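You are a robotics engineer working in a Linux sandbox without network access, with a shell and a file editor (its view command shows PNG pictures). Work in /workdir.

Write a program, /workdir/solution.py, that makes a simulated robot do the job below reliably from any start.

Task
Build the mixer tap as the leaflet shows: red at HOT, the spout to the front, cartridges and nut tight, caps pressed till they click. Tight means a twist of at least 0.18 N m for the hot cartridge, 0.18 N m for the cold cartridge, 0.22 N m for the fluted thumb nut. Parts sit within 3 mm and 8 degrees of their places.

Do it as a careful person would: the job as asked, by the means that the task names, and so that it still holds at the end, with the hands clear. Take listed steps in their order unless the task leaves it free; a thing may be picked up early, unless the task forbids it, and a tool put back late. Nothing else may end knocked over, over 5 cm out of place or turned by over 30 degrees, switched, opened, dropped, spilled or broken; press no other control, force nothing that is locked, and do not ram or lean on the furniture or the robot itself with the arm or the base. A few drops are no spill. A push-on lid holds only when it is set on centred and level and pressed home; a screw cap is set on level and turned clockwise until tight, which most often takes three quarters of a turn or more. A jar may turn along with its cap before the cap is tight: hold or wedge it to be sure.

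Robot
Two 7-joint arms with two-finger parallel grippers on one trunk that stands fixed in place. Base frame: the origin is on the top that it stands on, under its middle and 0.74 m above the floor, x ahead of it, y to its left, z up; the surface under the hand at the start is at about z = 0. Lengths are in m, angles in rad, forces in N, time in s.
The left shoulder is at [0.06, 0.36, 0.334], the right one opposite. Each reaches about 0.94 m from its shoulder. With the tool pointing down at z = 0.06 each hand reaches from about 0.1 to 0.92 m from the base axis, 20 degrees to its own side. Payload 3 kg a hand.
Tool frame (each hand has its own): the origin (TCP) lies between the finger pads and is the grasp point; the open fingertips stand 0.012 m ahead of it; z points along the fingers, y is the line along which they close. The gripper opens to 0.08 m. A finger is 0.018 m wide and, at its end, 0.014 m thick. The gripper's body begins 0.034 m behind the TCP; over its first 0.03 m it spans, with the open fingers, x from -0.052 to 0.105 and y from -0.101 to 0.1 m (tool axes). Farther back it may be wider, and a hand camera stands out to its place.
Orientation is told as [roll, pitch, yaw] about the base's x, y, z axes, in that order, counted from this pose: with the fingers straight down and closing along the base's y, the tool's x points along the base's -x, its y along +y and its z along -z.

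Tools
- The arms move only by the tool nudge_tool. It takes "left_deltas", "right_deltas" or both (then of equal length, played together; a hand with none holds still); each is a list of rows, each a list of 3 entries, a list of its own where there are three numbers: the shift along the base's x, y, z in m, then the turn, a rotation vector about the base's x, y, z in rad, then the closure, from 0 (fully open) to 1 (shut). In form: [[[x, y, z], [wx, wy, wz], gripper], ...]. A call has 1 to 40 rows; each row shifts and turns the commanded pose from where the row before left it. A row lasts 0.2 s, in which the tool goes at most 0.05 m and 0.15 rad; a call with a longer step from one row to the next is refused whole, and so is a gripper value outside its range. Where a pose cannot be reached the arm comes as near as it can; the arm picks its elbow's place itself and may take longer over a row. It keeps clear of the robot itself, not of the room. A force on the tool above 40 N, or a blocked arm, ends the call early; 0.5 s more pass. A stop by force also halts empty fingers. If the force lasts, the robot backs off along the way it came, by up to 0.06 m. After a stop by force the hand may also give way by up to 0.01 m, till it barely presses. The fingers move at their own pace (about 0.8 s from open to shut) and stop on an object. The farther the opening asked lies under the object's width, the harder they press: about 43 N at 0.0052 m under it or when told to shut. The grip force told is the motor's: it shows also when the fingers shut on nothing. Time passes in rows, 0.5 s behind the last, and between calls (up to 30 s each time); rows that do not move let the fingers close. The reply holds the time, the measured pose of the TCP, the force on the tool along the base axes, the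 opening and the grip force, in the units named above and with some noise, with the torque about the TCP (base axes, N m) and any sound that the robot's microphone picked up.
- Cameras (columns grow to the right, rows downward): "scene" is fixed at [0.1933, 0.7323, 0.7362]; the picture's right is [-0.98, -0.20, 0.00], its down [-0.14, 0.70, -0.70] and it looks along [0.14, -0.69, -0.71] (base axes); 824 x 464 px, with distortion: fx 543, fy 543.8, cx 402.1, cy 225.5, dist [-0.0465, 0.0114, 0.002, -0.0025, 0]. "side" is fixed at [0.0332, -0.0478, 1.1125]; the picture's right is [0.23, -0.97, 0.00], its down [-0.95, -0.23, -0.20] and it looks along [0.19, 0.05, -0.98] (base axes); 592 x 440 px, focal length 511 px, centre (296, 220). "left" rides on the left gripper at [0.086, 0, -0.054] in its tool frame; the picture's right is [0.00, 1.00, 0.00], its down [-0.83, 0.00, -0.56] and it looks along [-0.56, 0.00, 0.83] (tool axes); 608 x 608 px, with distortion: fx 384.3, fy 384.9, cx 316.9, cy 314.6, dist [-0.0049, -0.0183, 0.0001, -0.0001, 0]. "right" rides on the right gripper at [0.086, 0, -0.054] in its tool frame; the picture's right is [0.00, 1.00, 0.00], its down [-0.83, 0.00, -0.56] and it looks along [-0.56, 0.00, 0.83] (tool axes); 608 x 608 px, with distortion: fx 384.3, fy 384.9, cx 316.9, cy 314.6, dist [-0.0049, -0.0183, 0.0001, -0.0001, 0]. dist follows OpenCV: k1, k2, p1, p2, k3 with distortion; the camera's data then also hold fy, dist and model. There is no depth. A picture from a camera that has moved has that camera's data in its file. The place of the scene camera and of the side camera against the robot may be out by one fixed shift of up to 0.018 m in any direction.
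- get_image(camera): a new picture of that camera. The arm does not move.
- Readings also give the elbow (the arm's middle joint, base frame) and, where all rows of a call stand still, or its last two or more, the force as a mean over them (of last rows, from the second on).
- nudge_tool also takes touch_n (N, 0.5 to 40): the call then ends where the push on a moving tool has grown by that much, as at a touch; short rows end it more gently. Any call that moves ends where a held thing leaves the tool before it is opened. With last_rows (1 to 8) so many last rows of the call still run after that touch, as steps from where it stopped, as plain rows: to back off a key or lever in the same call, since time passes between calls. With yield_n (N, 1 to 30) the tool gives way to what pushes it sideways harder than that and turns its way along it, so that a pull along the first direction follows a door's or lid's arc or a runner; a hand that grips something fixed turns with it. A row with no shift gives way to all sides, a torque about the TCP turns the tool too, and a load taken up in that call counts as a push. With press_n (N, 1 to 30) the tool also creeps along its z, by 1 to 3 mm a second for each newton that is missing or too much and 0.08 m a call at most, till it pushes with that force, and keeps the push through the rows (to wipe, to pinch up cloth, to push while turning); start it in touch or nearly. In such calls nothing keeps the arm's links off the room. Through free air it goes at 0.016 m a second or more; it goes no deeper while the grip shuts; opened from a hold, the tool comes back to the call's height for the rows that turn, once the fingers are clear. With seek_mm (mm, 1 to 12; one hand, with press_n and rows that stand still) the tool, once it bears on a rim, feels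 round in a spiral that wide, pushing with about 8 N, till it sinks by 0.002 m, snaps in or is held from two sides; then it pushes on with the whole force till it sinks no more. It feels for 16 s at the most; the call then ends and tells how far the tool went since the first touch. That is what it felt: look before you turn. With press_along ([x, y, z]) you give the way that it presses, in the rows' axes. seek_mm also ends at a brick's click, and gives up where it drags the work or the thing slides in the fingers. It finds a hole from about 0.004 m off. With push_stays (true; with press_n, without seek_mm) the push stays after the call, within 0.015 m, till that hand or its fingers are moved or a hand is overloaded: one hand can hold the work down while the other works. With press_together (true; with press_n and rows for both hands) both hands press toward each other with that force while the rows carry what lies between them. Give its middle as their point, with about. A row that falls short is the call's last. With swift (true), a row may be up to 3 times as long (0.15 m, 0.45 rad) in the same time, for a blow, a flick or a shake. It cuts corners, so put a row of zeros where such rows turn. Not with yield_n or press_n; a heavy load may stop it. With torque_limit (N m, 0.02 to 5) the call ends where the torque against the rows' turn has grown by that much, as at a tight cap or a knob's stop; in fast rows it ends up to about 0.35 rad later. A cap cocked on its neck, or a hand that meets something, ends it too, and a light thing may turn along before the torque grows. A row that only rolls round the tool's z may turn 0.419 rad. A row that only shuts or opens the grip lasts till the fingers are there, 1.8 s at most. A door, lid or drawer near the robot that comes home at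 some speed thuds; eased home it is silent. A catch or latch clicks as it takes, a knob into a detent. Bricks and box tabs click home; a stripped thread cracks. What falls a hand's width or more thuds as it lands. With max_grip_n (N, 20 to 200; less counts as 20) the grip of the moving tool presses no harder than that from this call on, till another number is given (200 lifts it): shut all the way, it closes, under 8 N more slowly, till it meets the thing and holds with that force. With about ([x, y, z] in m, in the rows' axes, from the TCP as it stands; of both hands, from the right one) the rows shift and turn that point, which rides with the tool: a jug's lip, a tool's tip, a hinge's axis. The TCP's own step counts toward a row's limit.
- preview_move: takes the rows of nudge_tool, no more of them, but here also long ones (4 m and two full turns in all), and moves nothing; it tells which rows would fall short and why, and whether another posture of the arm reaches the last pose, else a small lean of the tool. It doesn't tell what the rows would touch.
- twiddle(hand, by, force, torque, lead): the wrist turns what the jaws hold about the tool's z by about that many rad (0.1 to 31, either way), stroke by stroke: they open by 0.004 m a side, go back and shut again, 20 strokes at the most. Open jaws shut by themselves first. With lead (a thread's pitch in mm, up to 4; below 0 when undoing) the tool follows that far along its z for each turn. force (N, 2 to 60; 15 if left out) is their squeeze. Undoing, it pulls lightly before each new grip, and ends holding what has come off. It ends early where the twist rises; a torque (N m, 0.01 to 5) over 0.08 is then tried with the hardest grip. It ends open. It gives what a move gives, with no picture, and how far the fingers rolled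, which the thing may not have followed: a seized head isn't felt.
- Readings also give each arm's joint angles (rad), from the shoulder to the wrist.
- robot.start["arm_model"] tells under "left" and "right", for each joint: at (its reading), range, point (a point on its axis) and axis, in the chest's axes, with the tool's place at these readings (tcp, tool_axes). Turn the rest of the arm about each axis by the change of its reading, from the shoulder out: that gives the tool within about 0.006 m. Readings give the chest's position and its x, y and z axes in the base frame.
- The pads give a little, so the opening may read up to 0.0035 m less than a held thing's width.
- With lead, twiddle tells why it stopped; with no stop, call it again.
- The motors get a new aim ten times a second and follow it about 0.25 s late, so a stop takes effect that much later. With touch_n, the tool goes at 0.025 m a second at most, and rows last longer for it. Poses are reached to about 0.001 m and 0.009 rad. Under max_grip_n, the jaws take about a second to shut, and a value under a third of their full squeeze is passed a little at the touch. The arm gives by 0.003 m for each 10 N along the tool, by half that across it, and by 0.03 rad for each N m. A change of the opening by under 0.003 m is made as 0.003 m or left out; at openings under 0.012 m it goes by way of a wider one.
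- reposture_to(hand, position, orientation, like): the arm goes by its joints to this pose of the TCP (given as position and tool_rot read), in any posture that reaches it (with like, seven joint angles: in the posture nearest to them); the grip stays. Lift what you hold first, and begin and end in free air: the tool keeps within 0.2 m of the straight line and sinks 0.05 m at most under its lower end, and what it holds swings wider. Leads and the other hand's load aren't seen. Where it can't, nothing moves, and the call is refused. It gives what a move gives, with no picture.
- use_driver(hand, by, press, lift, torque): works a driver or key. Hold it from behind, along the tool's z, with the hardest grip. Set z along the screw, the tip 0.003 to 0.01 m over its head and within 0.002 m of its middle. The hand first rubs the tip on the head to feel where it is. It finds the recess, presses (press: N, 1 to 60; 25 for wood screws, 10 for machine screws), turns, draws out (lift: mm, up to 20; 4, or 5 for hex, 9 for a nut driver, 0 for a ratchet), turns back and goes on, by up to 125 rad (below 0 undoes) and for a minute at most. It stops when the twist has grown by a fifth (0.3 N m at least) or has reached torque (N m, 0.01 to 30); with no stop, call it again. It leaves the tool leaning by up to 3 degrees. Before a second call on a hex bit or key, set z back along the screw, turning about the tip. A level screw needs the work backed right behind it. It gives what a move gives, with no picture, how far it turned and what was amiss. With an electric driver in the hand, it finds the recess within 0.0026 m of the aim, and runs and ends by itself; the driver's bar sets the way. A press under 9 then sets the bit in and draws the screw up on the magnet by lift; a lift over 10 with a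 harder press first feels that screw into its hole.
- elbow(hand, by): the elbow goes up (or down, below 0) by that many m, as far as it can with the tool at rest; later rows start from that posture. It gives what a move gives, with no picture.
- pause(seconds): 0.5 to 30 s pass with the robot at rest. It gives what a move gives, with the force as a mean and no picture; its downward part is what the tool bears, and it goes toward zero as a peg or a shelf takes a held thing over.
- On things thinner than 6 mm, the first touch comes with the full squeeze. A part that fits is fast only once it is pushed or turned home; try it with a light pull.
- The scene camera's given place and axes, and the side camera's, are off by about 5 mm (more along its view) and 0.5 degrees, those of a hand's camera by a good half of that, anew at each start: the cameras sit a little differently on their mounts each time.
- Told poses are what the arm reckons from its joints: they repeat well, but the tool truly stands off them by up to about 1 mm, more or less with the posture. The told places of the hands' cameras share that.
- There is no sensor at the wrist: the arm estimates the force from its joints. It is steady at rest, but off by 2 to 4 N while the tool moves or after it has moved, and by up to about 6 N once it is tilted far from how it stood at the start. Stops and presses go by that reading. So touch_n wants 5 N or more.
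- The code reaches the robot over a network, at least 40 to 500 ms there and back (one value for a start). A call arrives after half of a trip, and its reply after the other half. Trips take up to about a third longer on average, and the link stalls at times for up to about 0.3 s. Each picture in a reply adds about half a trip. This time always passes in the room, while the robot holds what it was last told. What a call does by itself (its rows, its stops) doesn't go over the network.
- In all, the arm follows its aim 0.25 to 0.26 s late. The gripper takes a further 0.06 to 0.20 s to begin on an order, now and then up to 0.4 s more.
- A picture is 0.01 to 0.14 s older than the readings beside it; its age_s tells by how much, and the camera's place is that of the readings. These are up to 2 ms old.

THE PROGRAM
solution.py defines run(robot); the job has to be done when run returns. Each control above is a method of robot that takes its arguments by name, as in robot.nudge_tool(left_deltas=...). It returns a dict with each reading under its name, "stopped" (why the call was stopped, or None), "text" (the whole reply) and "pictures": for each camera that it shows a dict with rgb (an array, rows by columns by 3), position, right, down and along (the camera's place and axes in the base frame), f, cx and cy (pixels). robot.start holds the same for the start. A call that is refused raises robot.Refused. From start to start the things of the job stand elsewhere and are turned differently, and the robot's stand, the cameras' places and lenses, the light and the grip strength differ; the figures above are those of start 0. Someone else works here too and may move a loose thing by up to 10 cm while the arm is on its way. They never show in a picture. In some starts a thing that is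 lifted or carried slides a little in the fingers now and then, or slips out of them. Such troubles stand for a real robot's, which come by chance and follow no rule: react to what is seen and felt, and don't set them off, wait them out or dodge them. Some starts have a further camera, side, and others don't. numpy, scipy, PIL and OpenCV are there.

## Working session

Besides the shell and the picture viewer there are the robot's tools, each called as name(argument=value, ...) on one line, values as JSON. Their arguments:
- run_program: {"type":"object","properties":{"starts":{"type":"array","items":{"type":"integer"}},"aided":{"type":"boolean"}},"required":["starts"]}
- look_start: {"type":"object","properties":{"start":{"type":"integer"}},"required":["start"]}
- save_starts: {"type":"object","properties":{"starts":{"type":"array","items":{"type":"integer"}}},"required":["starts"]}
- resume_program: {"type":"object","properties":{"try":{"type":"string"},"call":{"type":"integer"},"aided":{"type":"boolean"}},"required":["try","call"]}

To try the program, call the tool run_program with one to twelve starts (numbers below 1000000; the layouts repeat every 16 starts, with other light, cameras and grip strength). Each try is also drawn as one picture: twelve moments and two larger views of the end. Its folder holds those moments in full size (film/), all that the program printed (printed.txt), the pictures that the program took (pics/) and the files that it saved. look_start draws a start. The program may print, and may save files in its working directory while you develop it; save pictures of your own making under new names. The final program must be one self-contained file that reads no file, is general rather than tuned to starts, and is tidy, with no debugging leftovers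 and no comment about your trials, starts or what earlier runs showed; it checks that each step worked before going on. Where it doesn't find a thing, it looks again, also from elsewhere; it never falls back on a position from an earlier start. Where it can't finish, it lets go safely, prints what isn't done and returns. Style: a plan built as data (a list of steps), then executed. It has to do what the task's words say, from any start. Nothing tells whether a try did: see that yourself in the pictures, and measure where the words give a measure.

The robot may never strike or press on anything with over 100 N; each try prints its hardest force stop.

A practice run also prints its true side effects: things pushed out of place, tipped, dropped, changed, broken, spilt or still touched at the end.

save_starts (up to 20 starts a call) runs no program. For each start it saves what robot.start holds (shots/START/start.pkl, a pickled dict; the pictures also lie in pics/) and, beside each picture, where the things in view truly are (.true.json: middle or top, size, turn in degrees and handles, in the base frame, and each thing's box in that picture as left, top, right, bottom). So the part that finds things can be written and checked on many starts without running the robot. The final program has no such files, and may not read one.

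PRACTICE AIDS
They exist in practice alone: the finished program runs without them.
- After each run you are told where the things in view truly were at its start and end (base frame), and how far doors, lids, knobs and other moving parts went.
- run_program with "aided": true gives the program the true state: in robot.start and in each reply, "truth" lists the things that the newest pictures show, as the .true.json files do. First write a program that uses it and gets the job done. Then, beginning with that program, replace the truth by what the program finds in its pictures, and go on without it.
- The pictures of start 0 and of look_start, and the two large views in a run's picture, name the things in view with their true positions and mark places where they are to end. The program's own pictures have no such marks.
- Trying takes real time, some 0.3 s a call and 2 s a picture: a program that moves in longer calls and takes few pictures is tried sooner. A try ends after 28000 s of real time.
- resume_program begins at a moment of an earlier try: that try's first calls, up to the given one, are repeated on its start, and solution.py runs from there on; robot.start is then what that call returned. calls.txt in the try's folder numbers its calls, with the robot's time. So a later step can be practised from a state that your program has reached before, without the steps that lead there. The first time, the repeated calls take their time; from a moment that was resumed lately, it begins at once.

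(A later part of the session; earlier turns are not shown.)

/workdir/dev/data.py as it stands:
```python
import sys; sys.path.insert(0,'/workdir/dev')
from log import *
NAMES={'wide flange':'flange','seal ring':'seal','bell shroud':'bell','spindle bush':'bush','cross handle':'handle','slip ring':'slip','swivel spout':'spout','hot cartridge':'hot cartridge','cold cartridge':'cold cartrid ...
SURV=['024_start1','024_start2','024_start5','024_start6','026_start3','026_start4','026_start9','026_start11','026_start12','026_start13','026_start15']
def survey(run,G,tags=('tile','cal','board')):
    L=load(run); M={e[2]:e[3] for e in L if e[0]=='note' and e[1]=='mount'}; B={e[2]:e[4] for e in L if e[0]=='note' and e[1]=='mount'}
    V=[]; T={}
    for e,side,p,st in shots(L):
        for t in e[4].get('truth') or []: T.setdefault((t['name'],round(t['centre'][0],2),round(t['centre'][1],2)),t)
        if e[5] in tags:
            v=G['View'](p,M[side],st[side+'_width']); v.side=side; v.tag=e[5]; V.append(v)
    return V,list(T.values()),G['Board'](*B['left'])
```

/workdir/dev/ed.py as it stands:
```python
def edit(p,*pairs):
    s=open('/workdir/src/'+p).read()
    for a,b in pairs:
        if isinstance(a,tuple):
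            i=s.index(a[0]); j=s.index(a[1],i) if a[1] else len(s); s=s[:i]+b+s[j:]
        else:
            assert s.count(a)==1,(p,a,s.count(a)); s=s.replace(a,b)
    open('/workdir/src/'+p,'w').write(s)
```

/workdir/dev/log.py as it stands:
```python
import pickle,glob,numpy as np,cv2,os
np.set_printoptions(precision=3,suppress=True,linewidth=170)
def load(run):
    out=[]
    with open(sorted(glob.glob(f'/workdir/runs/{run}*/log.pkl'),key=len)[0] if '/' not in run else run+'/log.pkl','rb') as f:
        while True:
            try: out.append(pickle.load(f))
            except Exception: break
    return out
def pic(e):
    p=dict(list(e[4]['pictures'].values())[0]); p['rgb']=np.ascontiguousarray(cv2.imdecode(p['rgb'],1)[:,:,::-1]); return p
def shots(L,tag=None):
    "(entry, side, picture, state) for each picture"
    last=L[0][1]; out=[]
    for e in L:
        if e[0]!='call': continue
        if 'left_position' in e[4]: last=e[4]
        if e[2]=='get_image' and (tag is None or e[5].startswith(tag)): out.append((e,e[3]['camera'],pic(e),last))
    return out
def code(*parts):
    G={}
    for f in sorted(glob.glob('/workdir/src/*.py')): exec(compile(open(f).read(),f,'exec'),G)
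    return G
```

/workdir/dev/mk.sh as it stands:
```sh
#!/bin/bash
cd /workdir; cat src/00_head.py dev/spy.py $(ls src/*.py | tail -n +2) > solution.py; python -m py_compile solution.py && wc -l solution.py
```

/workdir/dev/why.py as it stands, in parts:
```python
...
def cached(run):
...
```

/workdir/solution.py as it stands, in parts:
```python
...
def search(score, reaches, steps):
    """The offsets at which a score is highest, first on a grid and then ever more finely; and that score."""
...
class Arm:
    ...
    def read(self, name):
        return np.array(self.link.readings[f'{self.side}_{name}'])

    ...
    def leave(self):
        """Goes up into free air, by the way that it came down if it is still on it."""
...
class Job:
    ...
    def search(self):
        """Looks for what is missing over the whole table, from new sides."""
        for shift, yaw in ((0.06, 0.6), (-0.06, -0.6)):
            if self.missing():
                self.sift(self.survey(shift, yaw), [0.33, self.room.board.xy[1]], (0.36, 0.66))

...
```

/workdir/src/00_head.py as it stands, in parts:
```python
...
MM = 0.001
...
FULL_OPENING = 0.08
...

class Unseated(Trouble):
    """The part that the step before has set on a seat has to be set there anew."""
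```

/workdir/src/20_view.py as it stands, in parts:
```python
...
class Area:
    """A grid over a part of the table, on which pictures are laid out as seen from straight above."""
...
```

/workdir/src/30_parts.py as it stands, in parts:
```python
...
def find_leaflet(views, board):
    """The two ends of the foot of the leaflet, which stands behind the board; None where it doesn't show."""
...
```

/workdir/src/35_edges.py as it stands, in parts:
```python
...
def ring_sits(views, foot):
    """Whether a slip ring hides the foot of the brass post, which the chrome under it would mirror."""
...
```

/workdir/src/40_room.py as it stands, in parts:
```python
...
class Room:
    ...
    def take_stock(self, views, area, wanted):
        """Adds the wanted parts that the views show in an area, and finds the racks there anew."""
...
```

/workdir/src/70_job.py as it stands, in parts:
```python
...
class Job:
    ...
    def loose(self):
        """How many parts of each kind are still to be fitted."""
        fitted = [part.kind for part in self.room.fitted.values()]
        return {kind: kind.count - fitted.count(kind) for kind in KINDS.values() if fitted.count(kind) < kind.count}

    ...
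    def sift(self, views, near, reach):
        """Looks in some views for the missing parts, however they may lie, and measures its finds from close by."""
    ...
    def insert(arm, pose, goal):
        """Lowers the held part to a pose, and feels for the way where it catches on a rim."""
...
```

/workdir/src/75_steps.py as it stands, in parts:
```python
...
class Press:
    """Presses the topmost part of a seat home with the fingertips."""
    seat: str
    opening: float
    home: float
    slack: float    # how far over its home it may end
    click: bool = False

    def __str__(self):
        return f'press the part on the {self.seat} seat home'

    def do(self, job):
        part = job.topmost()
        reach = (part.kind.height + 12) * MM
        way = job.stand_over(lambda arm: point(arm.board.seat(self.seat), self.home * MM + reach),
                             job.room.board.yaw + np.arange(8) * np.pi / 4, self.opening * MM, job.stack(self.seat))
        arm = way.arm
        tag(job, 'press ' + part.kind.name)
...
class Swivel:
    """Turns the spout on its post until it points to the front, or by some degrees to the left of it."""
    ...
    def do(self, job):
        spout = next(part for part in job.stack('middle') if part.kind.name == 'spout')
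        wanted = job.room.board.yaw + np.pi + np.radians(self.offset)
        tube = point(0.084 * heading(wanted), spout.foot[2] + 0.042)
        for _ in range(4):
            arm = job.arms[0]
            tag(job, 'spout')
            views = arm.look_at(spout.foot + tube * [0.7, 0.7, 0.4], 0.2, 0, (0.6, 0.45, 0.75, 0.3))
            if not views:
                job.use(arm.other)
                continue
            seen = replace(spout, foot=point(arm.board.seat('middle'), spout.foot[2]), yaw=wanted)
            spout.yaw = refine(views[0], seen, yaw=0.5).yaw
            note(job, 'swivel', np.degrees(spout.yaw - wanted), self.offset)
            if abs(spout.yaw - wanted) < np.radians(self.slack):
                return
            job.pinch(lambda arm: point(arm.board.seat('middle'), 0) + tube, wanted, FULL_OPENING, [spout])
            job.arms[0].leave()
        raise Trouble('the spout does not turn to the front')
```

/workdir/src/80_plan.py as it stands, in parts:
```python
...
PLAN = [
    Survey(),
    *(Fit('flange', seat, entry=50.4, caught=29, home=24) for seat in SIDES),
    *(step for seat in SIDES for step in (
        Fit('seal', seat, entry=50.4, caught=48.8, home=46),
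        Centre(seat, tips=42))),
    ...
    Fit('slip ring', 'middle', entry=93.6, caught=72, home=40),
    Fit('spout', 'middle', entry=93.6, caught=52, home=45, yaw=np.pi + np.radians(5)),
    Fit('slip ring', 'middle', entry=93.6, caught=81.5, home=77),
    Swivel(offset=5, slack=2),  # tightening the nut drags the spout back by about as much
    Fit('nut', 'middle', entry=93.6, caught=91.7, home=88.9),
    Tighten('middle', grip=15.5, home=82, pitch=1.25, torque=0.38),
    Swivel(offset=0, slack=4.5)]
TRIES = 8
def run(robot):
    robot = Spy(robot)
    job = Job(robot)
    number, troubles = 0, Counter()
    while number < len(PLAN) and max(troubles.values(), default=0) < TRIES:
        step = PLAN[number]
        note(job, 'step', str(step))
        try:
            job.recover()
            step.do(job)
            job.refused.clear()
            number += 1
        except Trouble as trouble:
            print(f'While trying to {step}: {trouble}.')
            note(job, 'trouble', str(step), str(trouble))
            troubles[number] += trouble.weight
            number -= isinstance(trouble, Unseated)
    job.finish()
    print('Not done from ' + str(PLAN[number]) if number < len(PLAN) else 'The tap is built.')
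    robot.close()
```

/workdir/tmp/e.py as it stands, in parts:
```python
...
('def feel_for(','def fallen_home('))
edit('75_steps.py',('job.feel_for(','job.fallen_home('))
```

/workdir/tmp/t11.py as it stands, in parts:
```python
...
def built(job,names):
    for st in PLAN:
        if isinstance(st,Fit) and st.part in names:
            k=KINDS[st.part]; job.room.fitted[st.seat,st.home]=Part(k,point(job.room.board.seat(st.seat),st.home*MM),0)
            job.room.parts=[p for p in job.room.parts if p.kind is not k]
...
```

```bash
cd /workdir && for s in 9 13 14 3 5; do echo == $s; python dev/notes.py 041_start$s | grep -E "drop|TROUBLE|sift|ASIDE|felt|swivel" | cut -c1-200; done
```

```text
== 9
162 drop hot cartridge 3 19
163 TROUBLE the hot cartridge slipped out of the left hand
176 sift hot cartridge 0.86>0.85 [283, 326, 35] t51 | true [283, 325, 38] t53
176 plan hot cartridge right [280, 334, 34] yaw 2.0 lean -0.2 ASIDE
204 sift hot cartridge 1.03>1.04 [621, -172, 26] t0 | true [622, -173, 28] t0
332 TROUBLE the bush slipped out of the left hand
345 sift bush 1.17>1.17 [354, 240, 8] t90 | true [354, 240, 8] t90
345 plan bush left [356, 243, 17] yaw 1.0 lean 0.92 ASIDE
371 sift bush 1.33>1.29 [411, 429, 6] t0 | true [411, 429, 6] t0
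549 drop spout 9 22
550 TROUBLE the spout slipped out of the right hand
564 sift spout 1.02>0.95 [276, 111, 16] t0 | true [238, 77, 23] t0
590 TROUBLE the slip ring slipped out of the left hand
604 sift slip ring 1.37>1.31 [274, -11, 2] t0 
== 13
49 TROUBLE the flange is not where it was
465 TROUBLE the spout slipped out of the left hand
479 sift spout 1.02>0.99 [269, -82, 16] t0 | true [229, -111, 23] t0
== 14
447 drop spout 3 23
448 TROUBLE the spout slipped out of the right hand
461 sift spout 0.93>0.95 [287, -69, 19] t90 | true [282, -119, 15] t90
461 plan spout right [276, -63, 19] yaw 5.8 lean 0.0 ASIDE
487 sift spout 0.87>0.94 [203, -63, 19] t87 | true [216, -111, 15] t90
487 plan spout left [205, -170, 15] yaw 3.2 lean -0.2 ASIDE
515 sift spout 1.04>1.09 [204, -102, 16] t0 | true [180, -59, 23] t0
== 3
203 drop cold cartridge 13 24
204 TROUBLE the cold cartridge slipped out of the right hand
217 sift cold cartridge 0.98>0.99 [271, -58, 26] t0 | true [271, -58, 28] t0
357 TROUBLE the handle does not go home
396 TROUBLE the handle slipped out of the right hand
409 sift handle 1.12>1.06 [297, -326, 7] t0 | true [297, -326, 7] t0
522 drop spout 7 40
523 TROUBLE the spout slipped out of the right hand
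537 sift spout 0.74>1.16 [289, 206, 16] t0 | true [283, 155, 23] t0
== 5
50 TROUBLE the flange is not where it was
216 drop cold cartridge 7 23
217 TROUBLE the cold cartridge slipped out of the left hand
231 sift cold cartridge 0.92>0.87 [302, -13, 13] t90 | true [303, -11, 13] t90
231 plan cold cartridge right [298, -22, 15] yaw 1.1 lean 0.0 ASIDE
257 sift cold cartridge 1.03>0.86 [471, -130, 13] t90 | true [473, -128, 13] t90
257 plan cold cartridge right [465, -135, 17] yaw 3.9 lean -0.45 ASIDE
284 sift cold cartridge 0.89>0.94 [473, -127, 26] t0 | true [473, -127, 28] t0
563 drop spout 16 40
564 TROUBLE the spout slipped out of the left hand
578 sift spout 0.99>0.99 [266, -30, 16] t0 | true [234, 8, 23] t0
```

```bash
cd /workdir && cat dev/notes.py | head -50; cat dev/spy.py; ls runs | tail -5; ls runs/041_start5
```

```text
import sys; sys.path.insert(0,'/workdir/dev')
from log import *
from data import NAMES
def notes(run,a=0,b=10**9):
    L=load(run); n=0; T=[]; r=lambda v:(np.array(v)*1e3).round().astype(int).tolist()
    def truth(name,at):
        c=[t for t in T if NAMES.get(t['name'],'').split()[-1:]==name.split()[-1:]]
        if not c: return ''
        t=min(c,key=lambda t:np.linalg.norm(np.subtract(t['centre'],at)[:2])); return f"| true {r(t['centre'])} t{t['tilt']}"
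    for e in L[1:]:
        if e[0] in('call','refused'): n=e[1]
        if e[0]=='call' and e[4].get('truth'): T=e[4]['truth']
        if not a<=n<=b: continue
        if e[0]=='call' and e[4].get('stopped') and 'passed its limit' in e[4]['stopped']: print(n,'FORCE',e[5],e[4]['stopped'][50:90])
        if e[0]!='note': continue
        k=e[1]
        if k=='sift': print(n,f'sift {e[2]} {e[3]:.2f}>{e[4]:.2f} {r(e[5])} t{e[6]:.0f}',truth(e[2],e[5]))
        elif k=='plan': print(n,f"plan {e[2]} {e[3]} {r(e[4]['at'])} yaw {e[4]['yaw']:.1f} lean {e[4]['lean']}",'ASIDE' if e[7] else '')
        elif k=='pre' and (e[8]<0.6 or np.linalg.norm(e[3]-e[5])>0.003): print(n,f'pre {e[2]} {r(e[3])} {r(e[5])} face {e[8]:.2f}',truth(e[2],e[5]))
        elif k=='in' : print(n,f'in {e[2]} {e[3]*1e3:.1f}/{e[4]*1e3:.1f}')
        elif k=='trouble': print(n,'TROUBLE',e[3])
        elif k in('drop','felt','high','aside','gauge','pinch'): print(n,*e[1:])
if __name__=='__main__': notes(sys.argv[1],*map(int,sys.argv[2:]))
import pickle as _pk, time as _time
def _plain(x):
    if hasattr(x, '__dataclass_fields__'):
        return x.name if isinstance(x, Kind) else {k: _plain(getattr(x, k)) for k in x.__dataclass_fields__}
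    if isinstance(x, (list, tuple)): return [_plain(v) for v in x]
    return x.copy() if isinstance(x, np.ndarray) else x
def note(job, *a): job.link.robot.note(*_plain(a))
def tag(job, t): job.link.robot.tag = t
class Spy:
    def __init__(s, robot):
        s.r = robot; s.start = robot.start; s.Refused = robot.Refused; s.tag = ''; s.n = 0; s.last = robot.start
        s.f = open('log.pkl', 'wb'); s.t0 = _time.time()
        _pk.dump(('start', {k: v for k, v in robot.start.items() if k != 'pictures'}), s.f)
    def note(s, *a): _pk.dump(('note', *a), s.f); s.f.flush()
    def close(s): s.f.flush(); print('real', round(_time.time() - s.t0), 'cpu', round(_time.process_time()))
    def __getattr__(s, name):
        def call(**kw):
            s.n += 1
            try: r = getattr(s.r, name)(**kw)
            except s.Refused as e:
                _pk.dump(('refused', s.n, name, kw, str(e)), s.f); raise
            d = dict(r)
            if d.get('pictures'):
                d['pictures'] = {c: {**p, 'rgb': cv2.imencode('.jpg', p['rgb'][:, :, ::-1], [cv2.IMWRITE_JPEG_QUALITY, 98, cv2.IMWRITE_JPEG_SAMPLING_FACTOR, cv2.IMWRITE_JPEG_SAMPLING_FACTOR_444])[1]} for c, p in d['pictures'].items()}
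            if 'left_position' in r: s.last = r
            _pk.dump(('call', s.n, name, kw, d, s.tag, _time.time() - s.t0), s.f); s.f.flush()
            return r
        return call


041_start22
041_start28
041_start3
041_start5
041_start9
calls.txt
film
film.png
log.pkl
pics
printed.txt
solution.py
```

```bash
cd /workdir && cat > tmp/q13.py <<'E'
import sys,glob,os; sys.path.insert(0,'dev')
from log import *
for d in sorted(glob.glob('runs/03[5-9]_*')+glob.glob('runs/04*')):
    run=os.path.basename(d)
    try: L=load(run)
    except Exception as e: continue
    s=[f'{e[2]:.1f}/{e[3]}' for e in L if e[0]=='note' and e[1]=='swivel']
    if s: print(run,*s)
E
python tmp/q13.py | awk '{printf "%s; ", $0}'
```

```text
035_start1 0.0/5 2.4/0; 036_start10 -1.4/5 1.0/0; 036_start15 -0.9/5 3.2/0; 036_start4 -0.2/5 1.9/0; 039_start1 -0.3/5 0.3/0; 039_start13 -2.7/5 -0.5/5 1.6/0; 039_start14 -2.7/5 -1.6/5 0.1/0; 040_start16 -1.1/5 0.8/0; 040_start18 -0.8/5 1.4/0; 040_start19 -0.9/5 1.1/0; 040_start20 -1.3/5 1.1/0; 040_start21 -4.9/5 -0.6/5 1.9/0; 040_start23 -0.1/5 1.0/0; 040_start24 -1.7/5 0.9/0; 040_start26 -1.8/5 -0.4/0; 040_start27 -1.0/5 1.9/0; 040_start31 -0.5/5 1.0/0; 041_start13 0.0/5 3.3/0; 041_start14 -0.1/5 2.7/0; 041_start22 2.5/5 -0.9/5 1.3/0; 041_start28 -0.1/5 2.3/0; 041_start3 0.4/5 3.4/0; 041_start5 -1.7/5 1.8/0; 041_start9 -0.4/5 3.7/0; 
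```

```bash
cd /workdir && python - <<'E'
import sys,re,glob; sys.path.insert(0,'dev')
from ed import edit
for f in glob.glob('src/*.py'):
    s=open(f).read(); open(f,'w').write(s.replace('Unseated','Undone'))
edit('00_head.py',('"""The part that the step before has set on a seat has to be set there anew."""','"""The step before has to be done anew."""'))
edit('75_steps.py',
("""    slack: float

    def __str__(self):
        return 'turn the spout""","""    slack: float
    clamped: bool = False  # under the tight nut, which a turn may loosen

    def __str__(self):
        return 'turn the spout"""),
("""wanted, FULL_OPENING, [spout])
            job.arms[0].leave()
""","""wanted, FULL_OPENING, [spout])
            job.arms[0].leave()
            if self.clamped:
                raise Undone('the spout had to be turned under the nut')
"""))
edit('80_plan.py',("np.radians(5))","np.radians(4))"),("Swivel(offset=5, slack=2)","Swivel(offset=4, slack=2.5)"),("Swivel(offset=0, slack=4.5)","Swivel(offset=0, slack=6, clamped=True)"),
("""    print('Not done from ' + str(PLAN[number]) if number < len(PLAN) else 'The tap is built.')
""","""    print(f'Not done: {"; ".join(map(str, PLAN[number:]))}.' if number < len(PLAN) else 'The tap is built.')
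"""))
E
cat > dev/final.py <<'E'
import glob,re,sys
s=''.join(open(f).read() for f in sorted(glob.glob('/workdir/src/*.py')))
out=[l for l in s.split('\n') if not re.match(r"\s*(note\(|tag\(|robot = Spy\(|robot\.close\(\))",l)]
s='\n'.join(out).rstrip('\n')+'\n'
assert not re.search(r'\b(note|tag|Spy)\(',s)
open(sys.argv[1] if len(sys.argv)>1 else '/workdir/solution.py','w').write(s); print(len(out),'lines')
E
python dev/final.py tmp/final.py; python -m pyflakes tmp/final.py 2>&1 | head; awk 'length>130' tmp/final.py | wc -l;  awk 'length>120' tmp/final.py | wc -l; cat src/10_geom.py src/20_view.py
```

```text
2399 lines
python3.13: No module named pyflakes
3
50
# ---------------------------------------------------------------- geometry

def turn(axis, angle):
    """Rotation matrices about a unit axis, one for each angle."""
    k = np.cross(np.eye(3), axis)
    angle = np.asarray(angle, float)[..., None, None]
    return np.eye(3) + np.sin(angle) * k + (1 - np.cos(angle)) * (k @ k)


def apply(rotation, vector):
    return (rotation @ np.asarray(vector)[..., None])[..., 0]


def wrap(angle, period=2 * np.pi):
    return (angle + period / 2) % period - period / 2


def heading(angle):
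    return np.stack([np.cos(angle), np.sin(angle)], -1)


def circle(count):
    """Points evenly round the level unit circle."""
    return np.c_[heading(np.arange(count) * 2 * np.pi / count), np.zeros(count)]


def unit(vectors):
    return vectors / (norm(vectors, axis=-1, keepdims=True) + 1e-9)


def dot(a, b):
    return np.sum(a * b, -1, keepdims=True)


def bearing(vector):
    return float(np.arctan2(vector[1], vector[0]))


def point(xy, z):
    return np.array([xy[0], xy[1], z], float)


def grid(*axes):
    """All combinations of the axes' values, one to a row."""
    return np.stack(np.meshgrid(*axes, indexing='ij'), -1).reshape(-1, len(axes))


def span(reach, step):
    count = int(round(reach / step))
    return np.arange(-count, count + 1) * step


def attitude(yaw, lean=0.0):
    """The tool's axes. A lean tips the hand's body away from its camera, with the jaws level."""
    return turn(UP, yaw) @ turn([0, 1, 0], lean) @ FINGERS_DOWN


@dataclass(frozen=True)
class Pose:
    at: np.ndarray
    yaw: float
    lean: float = 0.0

    @property
    def axes(self):
        return attitude(self.yaw, self.lean)

    def moved(self, shift):
        return replace(self, at=self.at + shift)

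    def level(self, z):
        return replace(self, at=point(self.at, z))


def difference(at, axes, goal):
    """The shift and the turn that lead from a place and axes to a pose."""
    return goal.at - at, Rotation.from_matrix(goal.axes @ axes.T).as_rotvec()


def angle_about(axis, u, v):
    return np.arctan2(np.cross(u, v) @ axis, np.sum(u * v, -1) - (u @ axis) * (v @ axis))


def angles_for_dot(axis, u, v, wanted):
    """The two turns of u about the axis after which u.v has the wanted value."""
    middle = angle_about(axis, u, v)
    size = norm(np.cross(u, axis), axis=-1) * norm(np.cross(v, axis), axis=-1)
    cosine = (wanted - (u @ axis) * (v @ axis)) / (size + 1e-12)
    offset = np.arccos(np.where(abs(cosine) <= 1, cosine, np.nan))
    return middle - offset, middle + offset


class Chain:
    """Forward and inverse kinematics of one arm, in the base frame."""

    def __init__(self, model, chest, chest_axes):
        axes = np.array(chest_axes).T
        self.at = np.array(model['at'])
        self.low, self.high = np.array(model['range']).T
        self.points = np.array(model['point']) @ axes.T + chest
        self.axes = np.array(model['axis']) @ axes.T
        self.axes /= norm(self.axes, axis=1)[:, None]
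        self.tcp = axes @ model['tcp'] + chest
        self.tool = Rotation.from_matrix(axes @ np.array(model['tool_axes']).T).as_matrix()
        self.shoulder = self.points[1]
        self.backward = np.ones(7)
        self.backward[4] = np.sign(self.axes[4] @ (self.points[3] - self.points[5]))
        self.backward[6] = np.sign(self.axes[6] @ (self.points[6] - self.tcp))

    def forward(self, joints):
        """The tool's place and axes, and each joint's place and axis."""
        rotation = np.eye(3)
        place = self.points[0] + np.zeros(joints.shape[:-1] + (3,))
        places, axes = [], []
        for i, following in enumerate([*self.points[1:], self.tcp]):
            rotation = rotation @ turn(self.axes[i], joints[..., i] - self.at[i])
            places.append(place)
            axes.append(rotation @ self.axes[i])
            place = place + rotation @ (following - self.points[i])
        return place, rotation @ self.tool, np.stack(places, -2), np.stack(axes, -2)

    def inverse(self, pose, samples=160):
        """The postures that reach a pose, found by sweeping the last joint."""
        a, (_, shoulder, _, elbow, _, wrist, flange) = self.axes, self.points
        d7 = np.linspace(self.low[6], self.high[6], samples) - self.at[6]
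        r7 = pose.axes @ self.tool.T
        r6 = r7 @ turn(a[6], -d7)
        back = shoulder - (pose.at + r7 @ (flange - self.tcp) + r6 @ (wrist - flange))
        upper, lower = shoulder - elbow, wrist - elbow
        found = []
        for d4 in angles_for_dot(a[3], lower, upper, (upper @ upper + lower @ lower - np.sum(back ** 2, -1)) / 2):
            from_forearm = apply(turn(a[3], -d4), upper) - lower
            from_hand = apply(r6.swapaxes(1, 2), back)
            for d6 in angles_for_dot(a[5], from_hand, a[4], from_forearm @ a[4]):
                d5 = angle_about(a[4], apply(turn(a[5], d6), from_hand), from_forearm)
                r3 = r6 @ turn(a[5], -d6) @ turn(a[4], -d5) @ turn(a[3], -d4)
                for d2 in angles_for_dot(a[1], a[2], a[0], r3 @ a[2] @ a[0]):
                    d1 = angle_about(a[0], turn(a[1], d2) @ a[2], r3 @ a[2])
                    d3 = angle_about(a[2], a[3], turn(a[1], -d2) @ turn(a[0], -d1) @ r3 @ a[3])
                    found.append(np.stack([d1, d2, d3, d4, d5, d6, d7], -1))
        middle = (self.low + self.high) / 2
        joints = wrap(np.vstack(found) + self.at - middle) + middle
        return joints[np.all((joints > self.low) & (joints < self.high), 1)]

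    def strain(self, joints):
        """How awkward postures are: twisted out of the arm's plane, or near the joints' ends."""
        margin = np.minimum(joints - self.low, self.high - joints)
        near_end = np.clip(1 - margin / JOINT_MARGINS, 0, None) ** 2
        twist = abs(joints[..., 2]) + 0.5 * abs(joints[..., 4])
        return twist + 3 * near_end.sum(-1) + 3 * np.clip(0.6 - joints[..., 3], 0, None)

    def links(self, joints):
        """Centres of balls of LINK_RADIUS that enclose the arm from the shoulder to the hand."""
        _, _, p, a = self.forward(joints)
        p, a = np.moveaxis(p, -2, 0), np.moveaxis(a * self.backward[:, None], -2, 0)
        balls = [p[1] + side * a[1] for side in (-0.06, 0, 0.06)]
        balls += [p[1] + share * (p[2] - p[1]) for share in (0.3, 0.6, 0.85)]
        balls += [p[3] + side * a[3] for side in (-0.055, 0, 0.055)]
        balls += [p[5] + back * a[4] for back in (0.3, 0.22)]
        balls += [p[5] + back * a[4] + side * a[5] for back in (0.11, 0) for side in (-0.05, 0.05)]
        balls += [p[6] + along * a[6] for along in (0.085, 0.15)]
        return np.stack(balls, -2)


# ---------------------------------------------------------------- pictures

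class View:
    """One picture of a hand's camera, with the camera's true place on its mount."""

    def __init__(self, picture, mount, opening):
        self.rgb = picture['rgb']
        self.opening = opening
        self.focal = float(picture['f']), float(picture.get('fy', picture['f']))
        self.centre = float(picture['cx']), float(picture['cy'])
        self.lens = [float(k) for k in picture.get('dist', [0] * 5)]
        told = np.array([picture['right'], picture['down'], picture['along']]).T
        self.told_axes = Rotation.from_matrix(told).as_matrix()
        self.told_origin = np.array(picture['position'])
        self.tinted = lru_cache(None)(lambda tint: np.ascontiguousarray(tint(self.tones)))
        self.remount(mount)

    def remount(self, mount):
        self.origin = self.told_origin + self.told_axes @ mount[:3]
        self.axes = self.told_axes @ Rotation.from_rotvec(mount[3:]).as_matrix()

    def from_tool(self, points):
        """Points given in the tool's frame, in the base frame."""
        camera = np.array([[0, 1, 0], np.cross(CAMERA_ALONG, [0, 1, 0]), CAMERA_ALONG])
        return self.told_origin + (points - CAMERA_AT) @ (self.told_axes @ camera).T

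    @cached_property
    def tones(self):
        """The colours, balanced on the white of the fingers and scaled so that a middling one is 1."""
        tones = cv2.GaussianBlur(np.sqrt(self.rgb.astype(np.float32) / 255), (0, 0), 0.6)
        aside = self.opening / 2 + np.array([17, 19, 21]) * MM
        white = np.median(sample(tones, self.project(self.from_tool(
            grid([8 * MM], np.r_[aside, -aside], np.array([-24, -22, -20]) * MM)))), 0)
        balance = np.clip(white / max(white[1], 1e-3), 0.88, 1.08)
        return tones / (balance * np.median(tones[::4, ::4, 1])).astype(np.float32)

    @cached_property
    def slopes(self):
        return [cv2.Sobel(self.tones, cv2.CV_32F, *order, ksize=3) / 8 for order in ((1, 0), (0, 1))]

    @cached_property
    def unhidden(self):
        """1 where the picture shows the room, 0 on the fingers and along the edge."""
        mask = np.zeros(self.rgb.shape[:2], np.uint8)
        mask[3:-3, 3:-3] = 1
        for box in finger_boxes(self.opening):
            outline = self.project(self.from_tool(grid(*np.reshape(box, (3, 2)))))
            cv2.fillConvexPoly(mask, cv2.convexHull(outline.astype(np.int32)), 0)
        return mask.astype(np.float32)

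    def veiled(self, posts, share):
        """The same view, in which what stands in these solids counts only by that share."""
        view, veil = copy(self), np.ones_like(self.unhidden)
        for *ends, radius, top in posts:
            corners = [point(xy, z) + (radius + MM) * circle(12) for xy in np.reshape(ends, (2, 2)) for z in (0, top)]
            cv2.fillConvexPoly(veil, cv2.convexHull(self.project(np.vstack(corners)).astype(np.int32)), share)
        view.unhidden = self.unhidden * veil
        return view

    def project(self, points):
        local = (points - self.origin.astype(points.dtype)) @ self.axes.astype(points.dtype)
        depth = np.maximum(local[..., 2], 1e-3)
        x, y = np.clip(local[..., 0] / depth, -1.3, 1.3), np.clip(local[..., 1] / depth, -1.3, 1.3)
        k1, k2, p1, p2, k3 = self.lens
        r2 = x * x + y * y
        scale = 1 + r2 * (k1 + r2 * (k2 + r2 * k3))
        u = x * scale + 2 * p1 * x * y + p2 * (r2 + 2 * x * x)
        v = y * scale + 2 * p2 * x * y + p1 * (r2 + 2 * y * y)
        return np.stack([u * self.focal[0] + self.centre[0], v * self.focal[1] + self.centre[1]], -1)

    def sees(self, points):
        return sample(self.unhidden, self.project(points)) > 0.99


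def sample(image, pixels):
    """The image's values at these pixels, interpolated; 0 outside it."""
    flat = pixels.reshape(-1, 2).astype(np.float32)
    padded = np.resize(flat, (-(-len(flat) // 1024), 1024, 2))
    values = cv2.remap(image, padded, None, cv2.INTER_LINEAR)
    return values.reshape(-1, *image.shape[2:])[:len(flat)].reshape(pixels.shape[:-1] + image.shape[2:])


class Area:
    """A grid over a part of the table, on which pictures are laid out as seen from straight above."""

    def __init__(self, middle, reach, step):
        self.step = step
        xs, ys = (m + span(r, step) for m, r in zip(middle, np.broadcast_to(reach, 2)))
        self.xy = grid(xs, ys).reshape(len(xs), len(ys), 2).astype(np.float32)

    def points(self, z):
        return np.dstack([self.xy, np.broadcast_to(np.float32(z), self.xy.shape[:2])])

    def lay_out(self, view, z):
        """The view's colours on the level plane at this height, and where it shows that plane."""
        pixels = view.project(self.points(z))
        return sample(view.tones, pixels), sample(view.unhidden, pixels) > 0.99

    def value_at(self, values, xy):
        return sample(values, ((xy - self.xy[0, 0]) / self.step)[..., ::-1])

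    def peaks(self, values, apart, count):
        """The highest local maxima above 0, as pairs of a value and a place."""
        found = np.argwhere((values == maximum_filter(values, int(apart / self.step))) & (values > 0))
        found = found[np.argsort(-values[tuple(found.T)])[:count]]
        return [(float(values[i, j]), self.xy[i, j].astype(float)) for i, j in found]


def red(tones):
    return tones[..., 0] - np.maximum(tones[..., 1], tones[..., 2])


def blue(tones):
    return tones[..., 2] - np.maximum(tones[..., 0], tones[..., 1])


def pale(tones):
    return 2 * np.minimum(tones[..., 0], tones[..., 2]) - tones[..., 1]


def dark(tones):
    return -np.maximum(tones[..., 0], tones[..., 1])


def golden(tones):
    return np.minimum(tones[..., 0], tones[..., 1]) - tones[..., 2]


def brown(tones):
    return np.minimum(2 * (tones[..., 0] - tones[..., 1]), 2 * (tones[..., 1] - tones[..., 2]))


# ---------------------------------------------------------------- the board

@dataclass(frozen=True, eq=False)
class Board:
    xy: np.ndarray
    yaw: float

    def place(self, local):
        return np.asarray(local) @ turn(UP, self.yaw).T + point(self.xy, 0)

    def seat(self, name):
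        return self.place(point(SEATS[name], 0))[:2]

    def posts(self):
        """The wood and the plate in strips, and the steps of the seats."""
        posts = [post(self.place([x0, y0, 0]), radius, top, self.place([x1, y1, 0]))
                 for x0, y0, x1, y1, radius, top in np.multiply(BOARD_STRIPS, MM)]
        return posts + [post(self.seat(seat), radius * MM, top * MM)
                        for seat, steps in SEAT_PROFILES.items() for radius, top in steps]


def spot_board(view, near):
    """The board by its red and its blue label, or None."""
    area = Area(near, 0.45, 1.5 * MM)
    tones, _ = area.lay_out(view, LABEL_AT[2])
    reds, blues = (cv2.blur(np.clip(tint(tones), 0, None), (7, 7)) for tint in (red, blue))
    along = LABEL_AT[1] + np.linspace(-0.75, 0.75, 9)[:, None] * LABEL_HALF[1]
    best, board = 0.06, None
    for _, hot in area.peaks(cv2.blur(reds, (17, 17)), 0.03, 10):
        for _, cold in area.peaks(cv2.blur(blues, (17, 17)), 0.03, 6):
            if abs(norm(hot - cold) - 2 * LABEL_AT[1]) < 0.025:
                way, middle = (hot - cold) / norm(hot - cold), (hot + cold) / 2
                score = min(np.sort(area.value_at(reds, middle + along * way))[2] / 2,
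                            np.sort(area.value_at(blues, middle - along * way))[2])
                if score > best:
                    yaw = bearing(way) - np.pi / 2
                    best, board = score, Board(middle - LABEL_AT[0] * heading(yaw), yaw)
    return board


def label_outline(side):
    """Points along the edges of a label, and the outward direction at each."""
    points, outward = [], []
    for across, count in ((0, 14), (1, 6)):
        for sign in (-1, 1):
            edge = np.zeros((count, 3))
            edge[:, across] = sign
            outward.append(edge.copy())
            edge[:, 1 - across] = np.linspace(-0.8, 0.8, count)
            points.append(edge * [*LABEL_HALF, 0] + np.multiply(LABEL_AT, [1, side, 1]))
    return np.vstack(points), np.vstack(outward)


def label_edges(view, board, side, window):
    """Where a label's edges show near their expected place: points, pixels and edge normals."""
    points, outward = label_outline(side)
    pixels = view.project(board.place(points))
    ahead = view.project(board.place(points + 0.1 * MM * np.cross(UP, outward))) - pixels
    normals = ahead[:, ::-1] * [-1, 1] / (norm(ahead, axis=1)[:, None] + 1e-9)
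    normals *= np.sign(np.sum(normals * (view.project(board.place(points + MM * outward)) - pixels), 1))[:, None]
    steps = span(window + 1, 0.25)
    tones = sample(view.tones, pixels[:, None] + normals[:, None] * steps[:, None])
    tint = tones[..., 0] - tones[..., 1] if side > 0 else tones[..., 2] - tones[..., 0]
    fall = tint[:, :-8] - tint[:, 8:]
    near_peak = abs(np.arange(fall.shape[1]) - fall.argmax(1)[:, None]) < 8
    weights = np.clip(fall - 0.6 * fall.max(1)[:, None], 0, None) * near_peak
    offsets = weights @ steps[4:-4] / (weights.sum(1) + 1e-9)
    good = (fall.max(1) > 0.07) & (abs(offsets) < window - 0.3) & view.sees(board.place(points))
    good &= good.mean() > 0.6
    return points[good], (pixels + normals * offsets[:, None])[good], normals[good]


def fit_mount_and_board(views, board):
    """The camera's true place on its hand and the board's place, from the labels in several views."""
    usual = np.array([5 * MM] * 3 + [0.006] * 3)
    state = np.r_[np.zeros(6), board.xy, board.yaw]

    def misfit(trial):
        misses = [trial[:6] / usual]
        for view, points, pixels, normals in edges:
            view.remount(trial[:6])
            misses.append(np.sum((view.project(Board(trial[6:8], trial[8]).place(points)) - pixels) * normals, 1))
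        return np.concatenate(misses)

    for window in (14, 14, 10, 6, 4, 2.5, 2):
        for view in views:
            view.remount(state[:6])
        edges = [(view, *label_edges(view, Board(state[6:8], state[8]), side, window))
                 for view in views for side in (1, -1)]
        fit = least_squares(misfit, state, loss='soft_l1', f_scale=max(0.3, window / 8), x_scale=MM)
        state = fit.x
    if len(fit.fun) < 200 or np.median(abs(fit.fun)) > 0.5:
        raise Trouble('the labels on the board do not show clearly')
    for view in views:
        view.remount(state[:6])
    return state[:6], Board(state[6:8], state[8])
```

```bash
cd /workdir && sed -n '/^def face_map/,$p' src/30_parts.py; cat src/35_edges.py
```

```text
def face_map(views, area, kind, foot):
    """For each place in the area, how much it looks like this kind's face; and whether any view shows it."""
    z, (rows, columns) = foot + kind.face * MM, area.xy.shape[:2]
    margin = int(np.max(kind.bands) * MM / area.step) + 1
    ways = heading(np.arange(16) * np.pi / 8 + 0.1) * MM / area.step
    total, weight = 0, 0
    for view in views:
        tones, seen = area.lay_out(view, z)
        values = np.pad(kind.tint(tones), margin)

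        def ring(radius):
            return [values[i:i + rows, j:j + columns] for i, j in np.rint(margin + ways * radius).astype(int)]

        score = np.min([sum(contrast(kind, *pair) for pair in zip(ring(on), ring(off))) for on, off in kind.bands], 0)
        share = cv2.erode(seen.astype(np.uint8), np.ones((2 * margin - 3,) * 2)) * steepness(view, area.points(z))
        total, weight = total + share * score / len(ways), weight + share
    return total / (weight + 0.01), weight > 0.1


def limb_fit(views, kind, foot):
    """The turn at which limbs show best round a face, and how well they show."""
    yaws = np.arange(0, 2 * np.pi / kind.limbs, 0.02)
    turns = turn(UP, yaws).swapaxes(1, 2)
    middle, left, right = (kind.limb_points(aside, lift)[0] @ turns + foot for aside, lift in ((0, 0.5), (2, 0), (-2, 0)))
    total, weight = 0, 0
    for view in views:
        on, *off = (kind.tint(sample(view.tones, view.project(points))) for points in (middle, left, right))
        share = (view.sees(left) & view.sees(right)) * steepness(view, middle)
        total, weight = total + np.sum(share * contrast(kind, on, np.maximum(*off)), 1), weight + share.sum(1)
    scores = total / (weight + 0.5)
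    near_best = np.clip(scores - 0.8 * scores.max(), 0, None)
    return np.angle(near_best @ np.exp(1j * kind.limbs * yaws)) / kind.limbs, scores.max()


def spindle_shows(views, kind, foot):
    """How well a brass spindle shows over the middle of a coloured face."""
    tip = foot + UP * (kind.height - 2) * MM
    collar = foot + (8.5 * circle(8) + kind.face * UP) * MM
    scores = [np.median(contrast(kind, *(kind.tint(sample(view.tones, view.project(p))) for p in (collar, tip))))
              + np.clip(brown(sample(view.tones, view.project(tip))) / 0.1, -1, 0)
              for view in views if view.sees(tip)]
    return np.median(scores) if scores else 0.0


def candidates(views, area, kind, foot, allowed=True):
    """Places in the area that look like an upright part of this kind with its foot at that height."""
    scores, _ = face_map(views, area, kind, foot)
    parts = []
    for score, xy in area.peaks(scores * allowed, 0.02, 40):
        if score > 0.55:
            part = Part(kind, point(xy, foot), score=score)
            if kind.limbs:
                part.yaw, shown = limb_fit(views, kind, part.foot)
                part.score = min(score, shown + 0.3)
            if kind.flats:
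                part.score = min(score, spindle_shows(views, kind, part.foot) + 0.3)
            parts.append(part)
    return sorted(parts, key=lambda part: -part.score)


def blend(views, area, z, tint):
    """One tint on a level plane, from all views together."""
    total, weight = 0, 1e-9
    for view in views:
        tones, seen = area.lay_out(view, z)
        share = seen * steepness(view, area.points(z))
        total, weight = total + share * tint(tones), weight + share
    return total / weight


def find_racks(views, area, allowed):
    """The wooden racks, as oblongs of brown."""
    wood = np.where(allowed, np.clip(blend(views, area, RACK_TOP, brown) / 0.1, 0, 1), 0).astype(np.float32)
    offsets = span(0.09, area.step)
    yaws = np.arange(0, np.pi, np.pi / 60)
    scores = []
    for yaw in yaws:
        along, across = abs(grid(offsets, offsets) @ heading(np.array([yaw, yaw + np.pi / 2])).T).T
        inside, near = (along < 0.075) & (across < 0.024), (along < 0.085) & (across < 0.034)
        edge = inside & ((along > 0.07) | (across > 0.015))
        kernel = edge / edge.sum() - (near & ~inside) / (near & ~inside).sum()
        scores.append(cv2.filter2D(wood, -1, kernel.reshape(len(offsets), -1)))
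    best = np.argmax(scores, 0).astype(np.float32)
    return [Rack(xy, yaws[int(round(float(area.value_at(best, xy))))])
            for score, xy in area.peaks(np.max(scores, 0), 0.09, 2) if score > 0.55]


def find_leaflet(views, board):
    """The two ends of the foot of the leaflet, which stands behind the board; None where it doesn't show."""
    area = Area(board.xy + [0.25, 0], (0.17, 0.55), 2 * MM)
    paleness = blend(views, area, 0.0, lambda tones: tones[..., 0] + pale(tones))
    paper = (paleness > np.median(paleness[:40]) + 0.6).astype(np.uint8)
    paper = cv2.morphologyEx(paper, cv2.MORPH_CLOSE, np.ones((5, 5)))
    count, labels, stats, _ = cv2.connectedComponentsWithStats(paper)
    if count < 2 or stats[1:, cv2.CC_STAT_AREA].max() < 3000:
        return None
    paper = labels == 1 + stats[1:, cv2.CC_STAT_AREA].argmax()
    columns = np.flatnonzero(paper.any(0))
    x, y = area.xy[paper.argmax(0)[columns], columns].T
    half = len(x) // 3
    slope = np.median((x[half:] - x[:-half]) / (y[half:] - y[:-half]))
    offset = np.median(x - slope * y)
    on_foot = y[x - slope * y - offset < 0.008]
    return np.array([[offset + slope * end, end] for end in (on_foot.min(), on_foot.max())], float)


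# ---------------------------------------------------------------- measuring closely

def outline(kind, feet, axes, origin):
    """Points on the edges of a part, for many poses, as seen from the origin; and the way each edge runs."""
    ring = circle(40)
    back = axes.swapaxes(-1, -2)
    points = np.vstack([MM * (radius * ring + height * UP) for radius, height in kind.rims]) @ back + feet[:, None]
    ways = np.broadcast_to(np.tile(np.cross(UP, ring), (len(kind.rims), 1)) @ back, points.shape)
    if kind.limbs:
        core, along = kind.limb_points(0, 0)
        radius = norm(kind.limb_points(1, 0)[0] - core, axis=1)[:, None]
        core = core @ back + feet[:, None]
        along = np.broadcast_to(along @ back, core.shape)
        aside = np.cross(along, core - origin)
        aside *= radius / norm(aside, axis=-1, keepdims=True)
        points, ways = np.hstack([points, core + aside, core - aside]), np.hstack([ways, along, along])
    return points, ways


def edge_slopes(view, points, ways):
    """How steeply the picture changes across and along edges at these points, and whether it shows them."""
    pixels = view.project(points)
    du, dv = np.split(unit(view.project(points + 0.2 * MM * ways) - pixels), 2, -1)
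    by_u, by_v = (sample(slope, pixels) for slope in view.slopes)
    return norm(by_u * dv - by_v * du, axis=-1), norm(by_u * du + by_v * dv, axis=-1), sample(view.unhidden, pixels)


def edge_fit(view, kind, feet, axes):
    """For many poses of an upright part, how sharply the picture shows edges where the part has them."""
    across, _, seen = edge_slopes(view, *outline(kind, feet, axes, view.origin))
    return np.sum(seen * np.sqrt(across), -1) / (0.9 * seen.sum(-1) + 0.1 * seen.shape[-1])


def search(score, reaches, steps):
    """The offsets at which a score is highest, first on a grid and then ever more finely; and that score."""
    offsets, steps = grid(*map(span, reaches, steps)), np.array(steps, float)
    for _ in range(5):
        scores = np.concatenate([score(some) for some in np.array_split(offsets, len(offsets) // 1000 + 1)])
        best, steps = offsets[scores.argmax()], steps / 2
        offsets = best + grid(*map(span, 2 * steps * (np.array(reaches) > 0), steps))
    return best, float(scores.max())


def refine(view, part, aside=0.0, height=0.0, yaw=0.0):
    """An upright part, moved and turned by up to so much to where its edges show best."""
    def score(offsets):
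        return edge_fit(view, part.kind, part.foot + offsets[:, :3], turn(UP, part.yaw + offsets[:, 3]))

    reaches = [aside, aside, height, yaw * bool(part.kind.limbs)]
    best, sharpness = search(score, reaches, [0.5 * MM, 0.5 * MM, 0.7 * MM, 0.03])
    return Part(part.kind, part.foot + best[:3], part.yaw + best[3], sharpness)


def seal_sits(view, part):
    """Whether the brass ring of a seat shows all round, with black rubber round it."""
    ring = circle(24)
    tones = sample(view.tones, view.project(part.foot + MM * (np.multiply.outer([8, 9, 10, 11, 13.5], ring) + 4.2 * UP)))
    return (tones[:4, :, 0] - tones[:4, :, 2]).max(0).min() > 0.12 and np.median(-dark(tones[4])) < 0.92


def ring_sits(views, foot):
    """Whether a slip ring hides the foot of the brass post, which the chrome under it would mirror."""
    shown = 0
    for view in views:
        near_side = foot + point(8.8 * MM * heading(bearing(view.origin - foot)), 0)
        shown = shown + golden(sample(view.tones, view.project(near_side + np.outer([0, 0.012], UP))))
    return bool(views) and shown[0] < 0.35 * shown[1]


def face_shows(view, part):
    """How well the upper face of a part stands out where it is taken to be, from -1 to 1."""
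    kind, ring = part.kind, circle(24)
    on, off = np.moveaxis(part.foot + MM * (np.multiply.outer(kind.bands, ring) + kind.face * UP), 1, 0)
    seen = view.sees(on) & view.sees(off)
    scores = contrast(kind, *(kind.tint(sample(view.tones, view.project(points))) for points in (on, off)))
    return float(np.min(np.sum(scores * seen, 1) / (seen.sum(1) + 1)))
```

```bash
cd /workdir && cat > tmp/q14.py <<'E'
import sys,re,traceback; sys.path.insert(0,'dev')
from why import *
job=cached('041_start1'); room=job.room
room.parts=room.parts[3:]
for f in (lambda: room.take_stock([],Area([0.3,0.1],0.24,1.5*MM),job.loose()), lambda: job.sift([],[0.3,0.1],0.06), lambda: ring_sits([],np.array([0.37,0.07,0.04])), lambda: find_leaflet([],room.board)):
    try: print(f())
    except Exception: print(traceback.format_exc().splitlines()[-4:])
E
OMP_NUM_THREADS=1 python tmp/q14.py; python - <<'E'
import ast,re
s=open('/workdir/tmp/final.py').read(); t=ast.parse(s)
names=set()
for n in ast.walk(t):
    if isinstance(n,(ast.FunctionDef,ast.ClassDef)): names.add(n.name)
    if isinstance(n,(ast.Import,ast.ImportFrom)): names|={a.asname or a.name for a in n.names}
    if isinstance(n,ast.Name) and isinstance(n.ctx,ast.Store): names.add(n.id)
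    if isinstance(n,ast.Attribute) and isinstance(n.ctx,ast.Store): names.add(n.attr)
print('used once:',[n for n in names if len(re.findall(r'\b'+n+r'\b',s))<2])
for f in ast.walk(t):
    if isinstance(f,ast.FunctionDef):
        st={n.id for n in ast.walk(f) if isinstance(n,ast.Name) and isinstance(n.ctx,ast.Store)}|{a.arg for a in f.args.args}
        ld={n.id for n in ast.walk(f) if isinstance(n,ast.Name) and isinstance(n.ctx,ast.Load)}
        if st-ld-{'_','self'}: print(f.name,st-ld-{'_','self'})
E
```

```text
['  File "/workdir/src/40_room.py", line 130, in take_stock', "    covered = face_map(views, coarse, KINDS['flange'], 0.0)[1].astype(np.float32)", '              ^^^^^^^^^^^^^^^^^^^^^^^^^^^^^^^^^^^^^^^^^^^^^^^^^^^^^^^', "AttributeError: 'bool' object has no attribute 'astype'"]
None
False
['  File "/workdir/src/30_parts.py", line 237, in find_leaflet', '    paper = (paleness > np.median(paleness[:40]) + 0.6).astype(np.uint8)', '                                  ~~~~~~~~^^^^^', "TypeError: 'float' object is not subscriptable"]
used once: []
delivery_cost {'lean'}
```

```bash
cd /workdir && python - <<'E'
import sys; sys.path.insert(0,'dev')
from ed import edit
edit('30_parts.py',("""* MM / area.step
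    total, weight = 0, 0
""","""* MM / area.step
    total = weight = np.zeros((rows, columns), np.float32)
"""),("    total, weight = 0, 1e-9\n","    total, weight = np.zeros(area.xy.shape[:2], np.float32), 1e-9\n"))
E
OMP_NUM_THREADS=1 python tmp/q14.py; python dev/final.py tmp/final.py; awk 'length>124{print FILENAME":"FNR": "length}' src/*.py | wc -l; awk 'length>130' tmp/final.py
```

```text
None
None
False
None
2399 lines
21
        posts = [post(at, radius, at[2] + radius) for at, radius in zip(self.foot + kind.balls()[0] @ self.axes.T, kind.balls()[1])]
            xy = here.at[:2] + np.outer(shares, line) + np.outer(np.sin(np.pi * shares ** 1.5), bow * heading(bearing(line) + np.pi / 2))
    return [points[abs(along - end) < 0.5 * MM] for end in (along.min(), along.max())], 62 * MM if kind.limbs > 1 else np.ptp(along)
```

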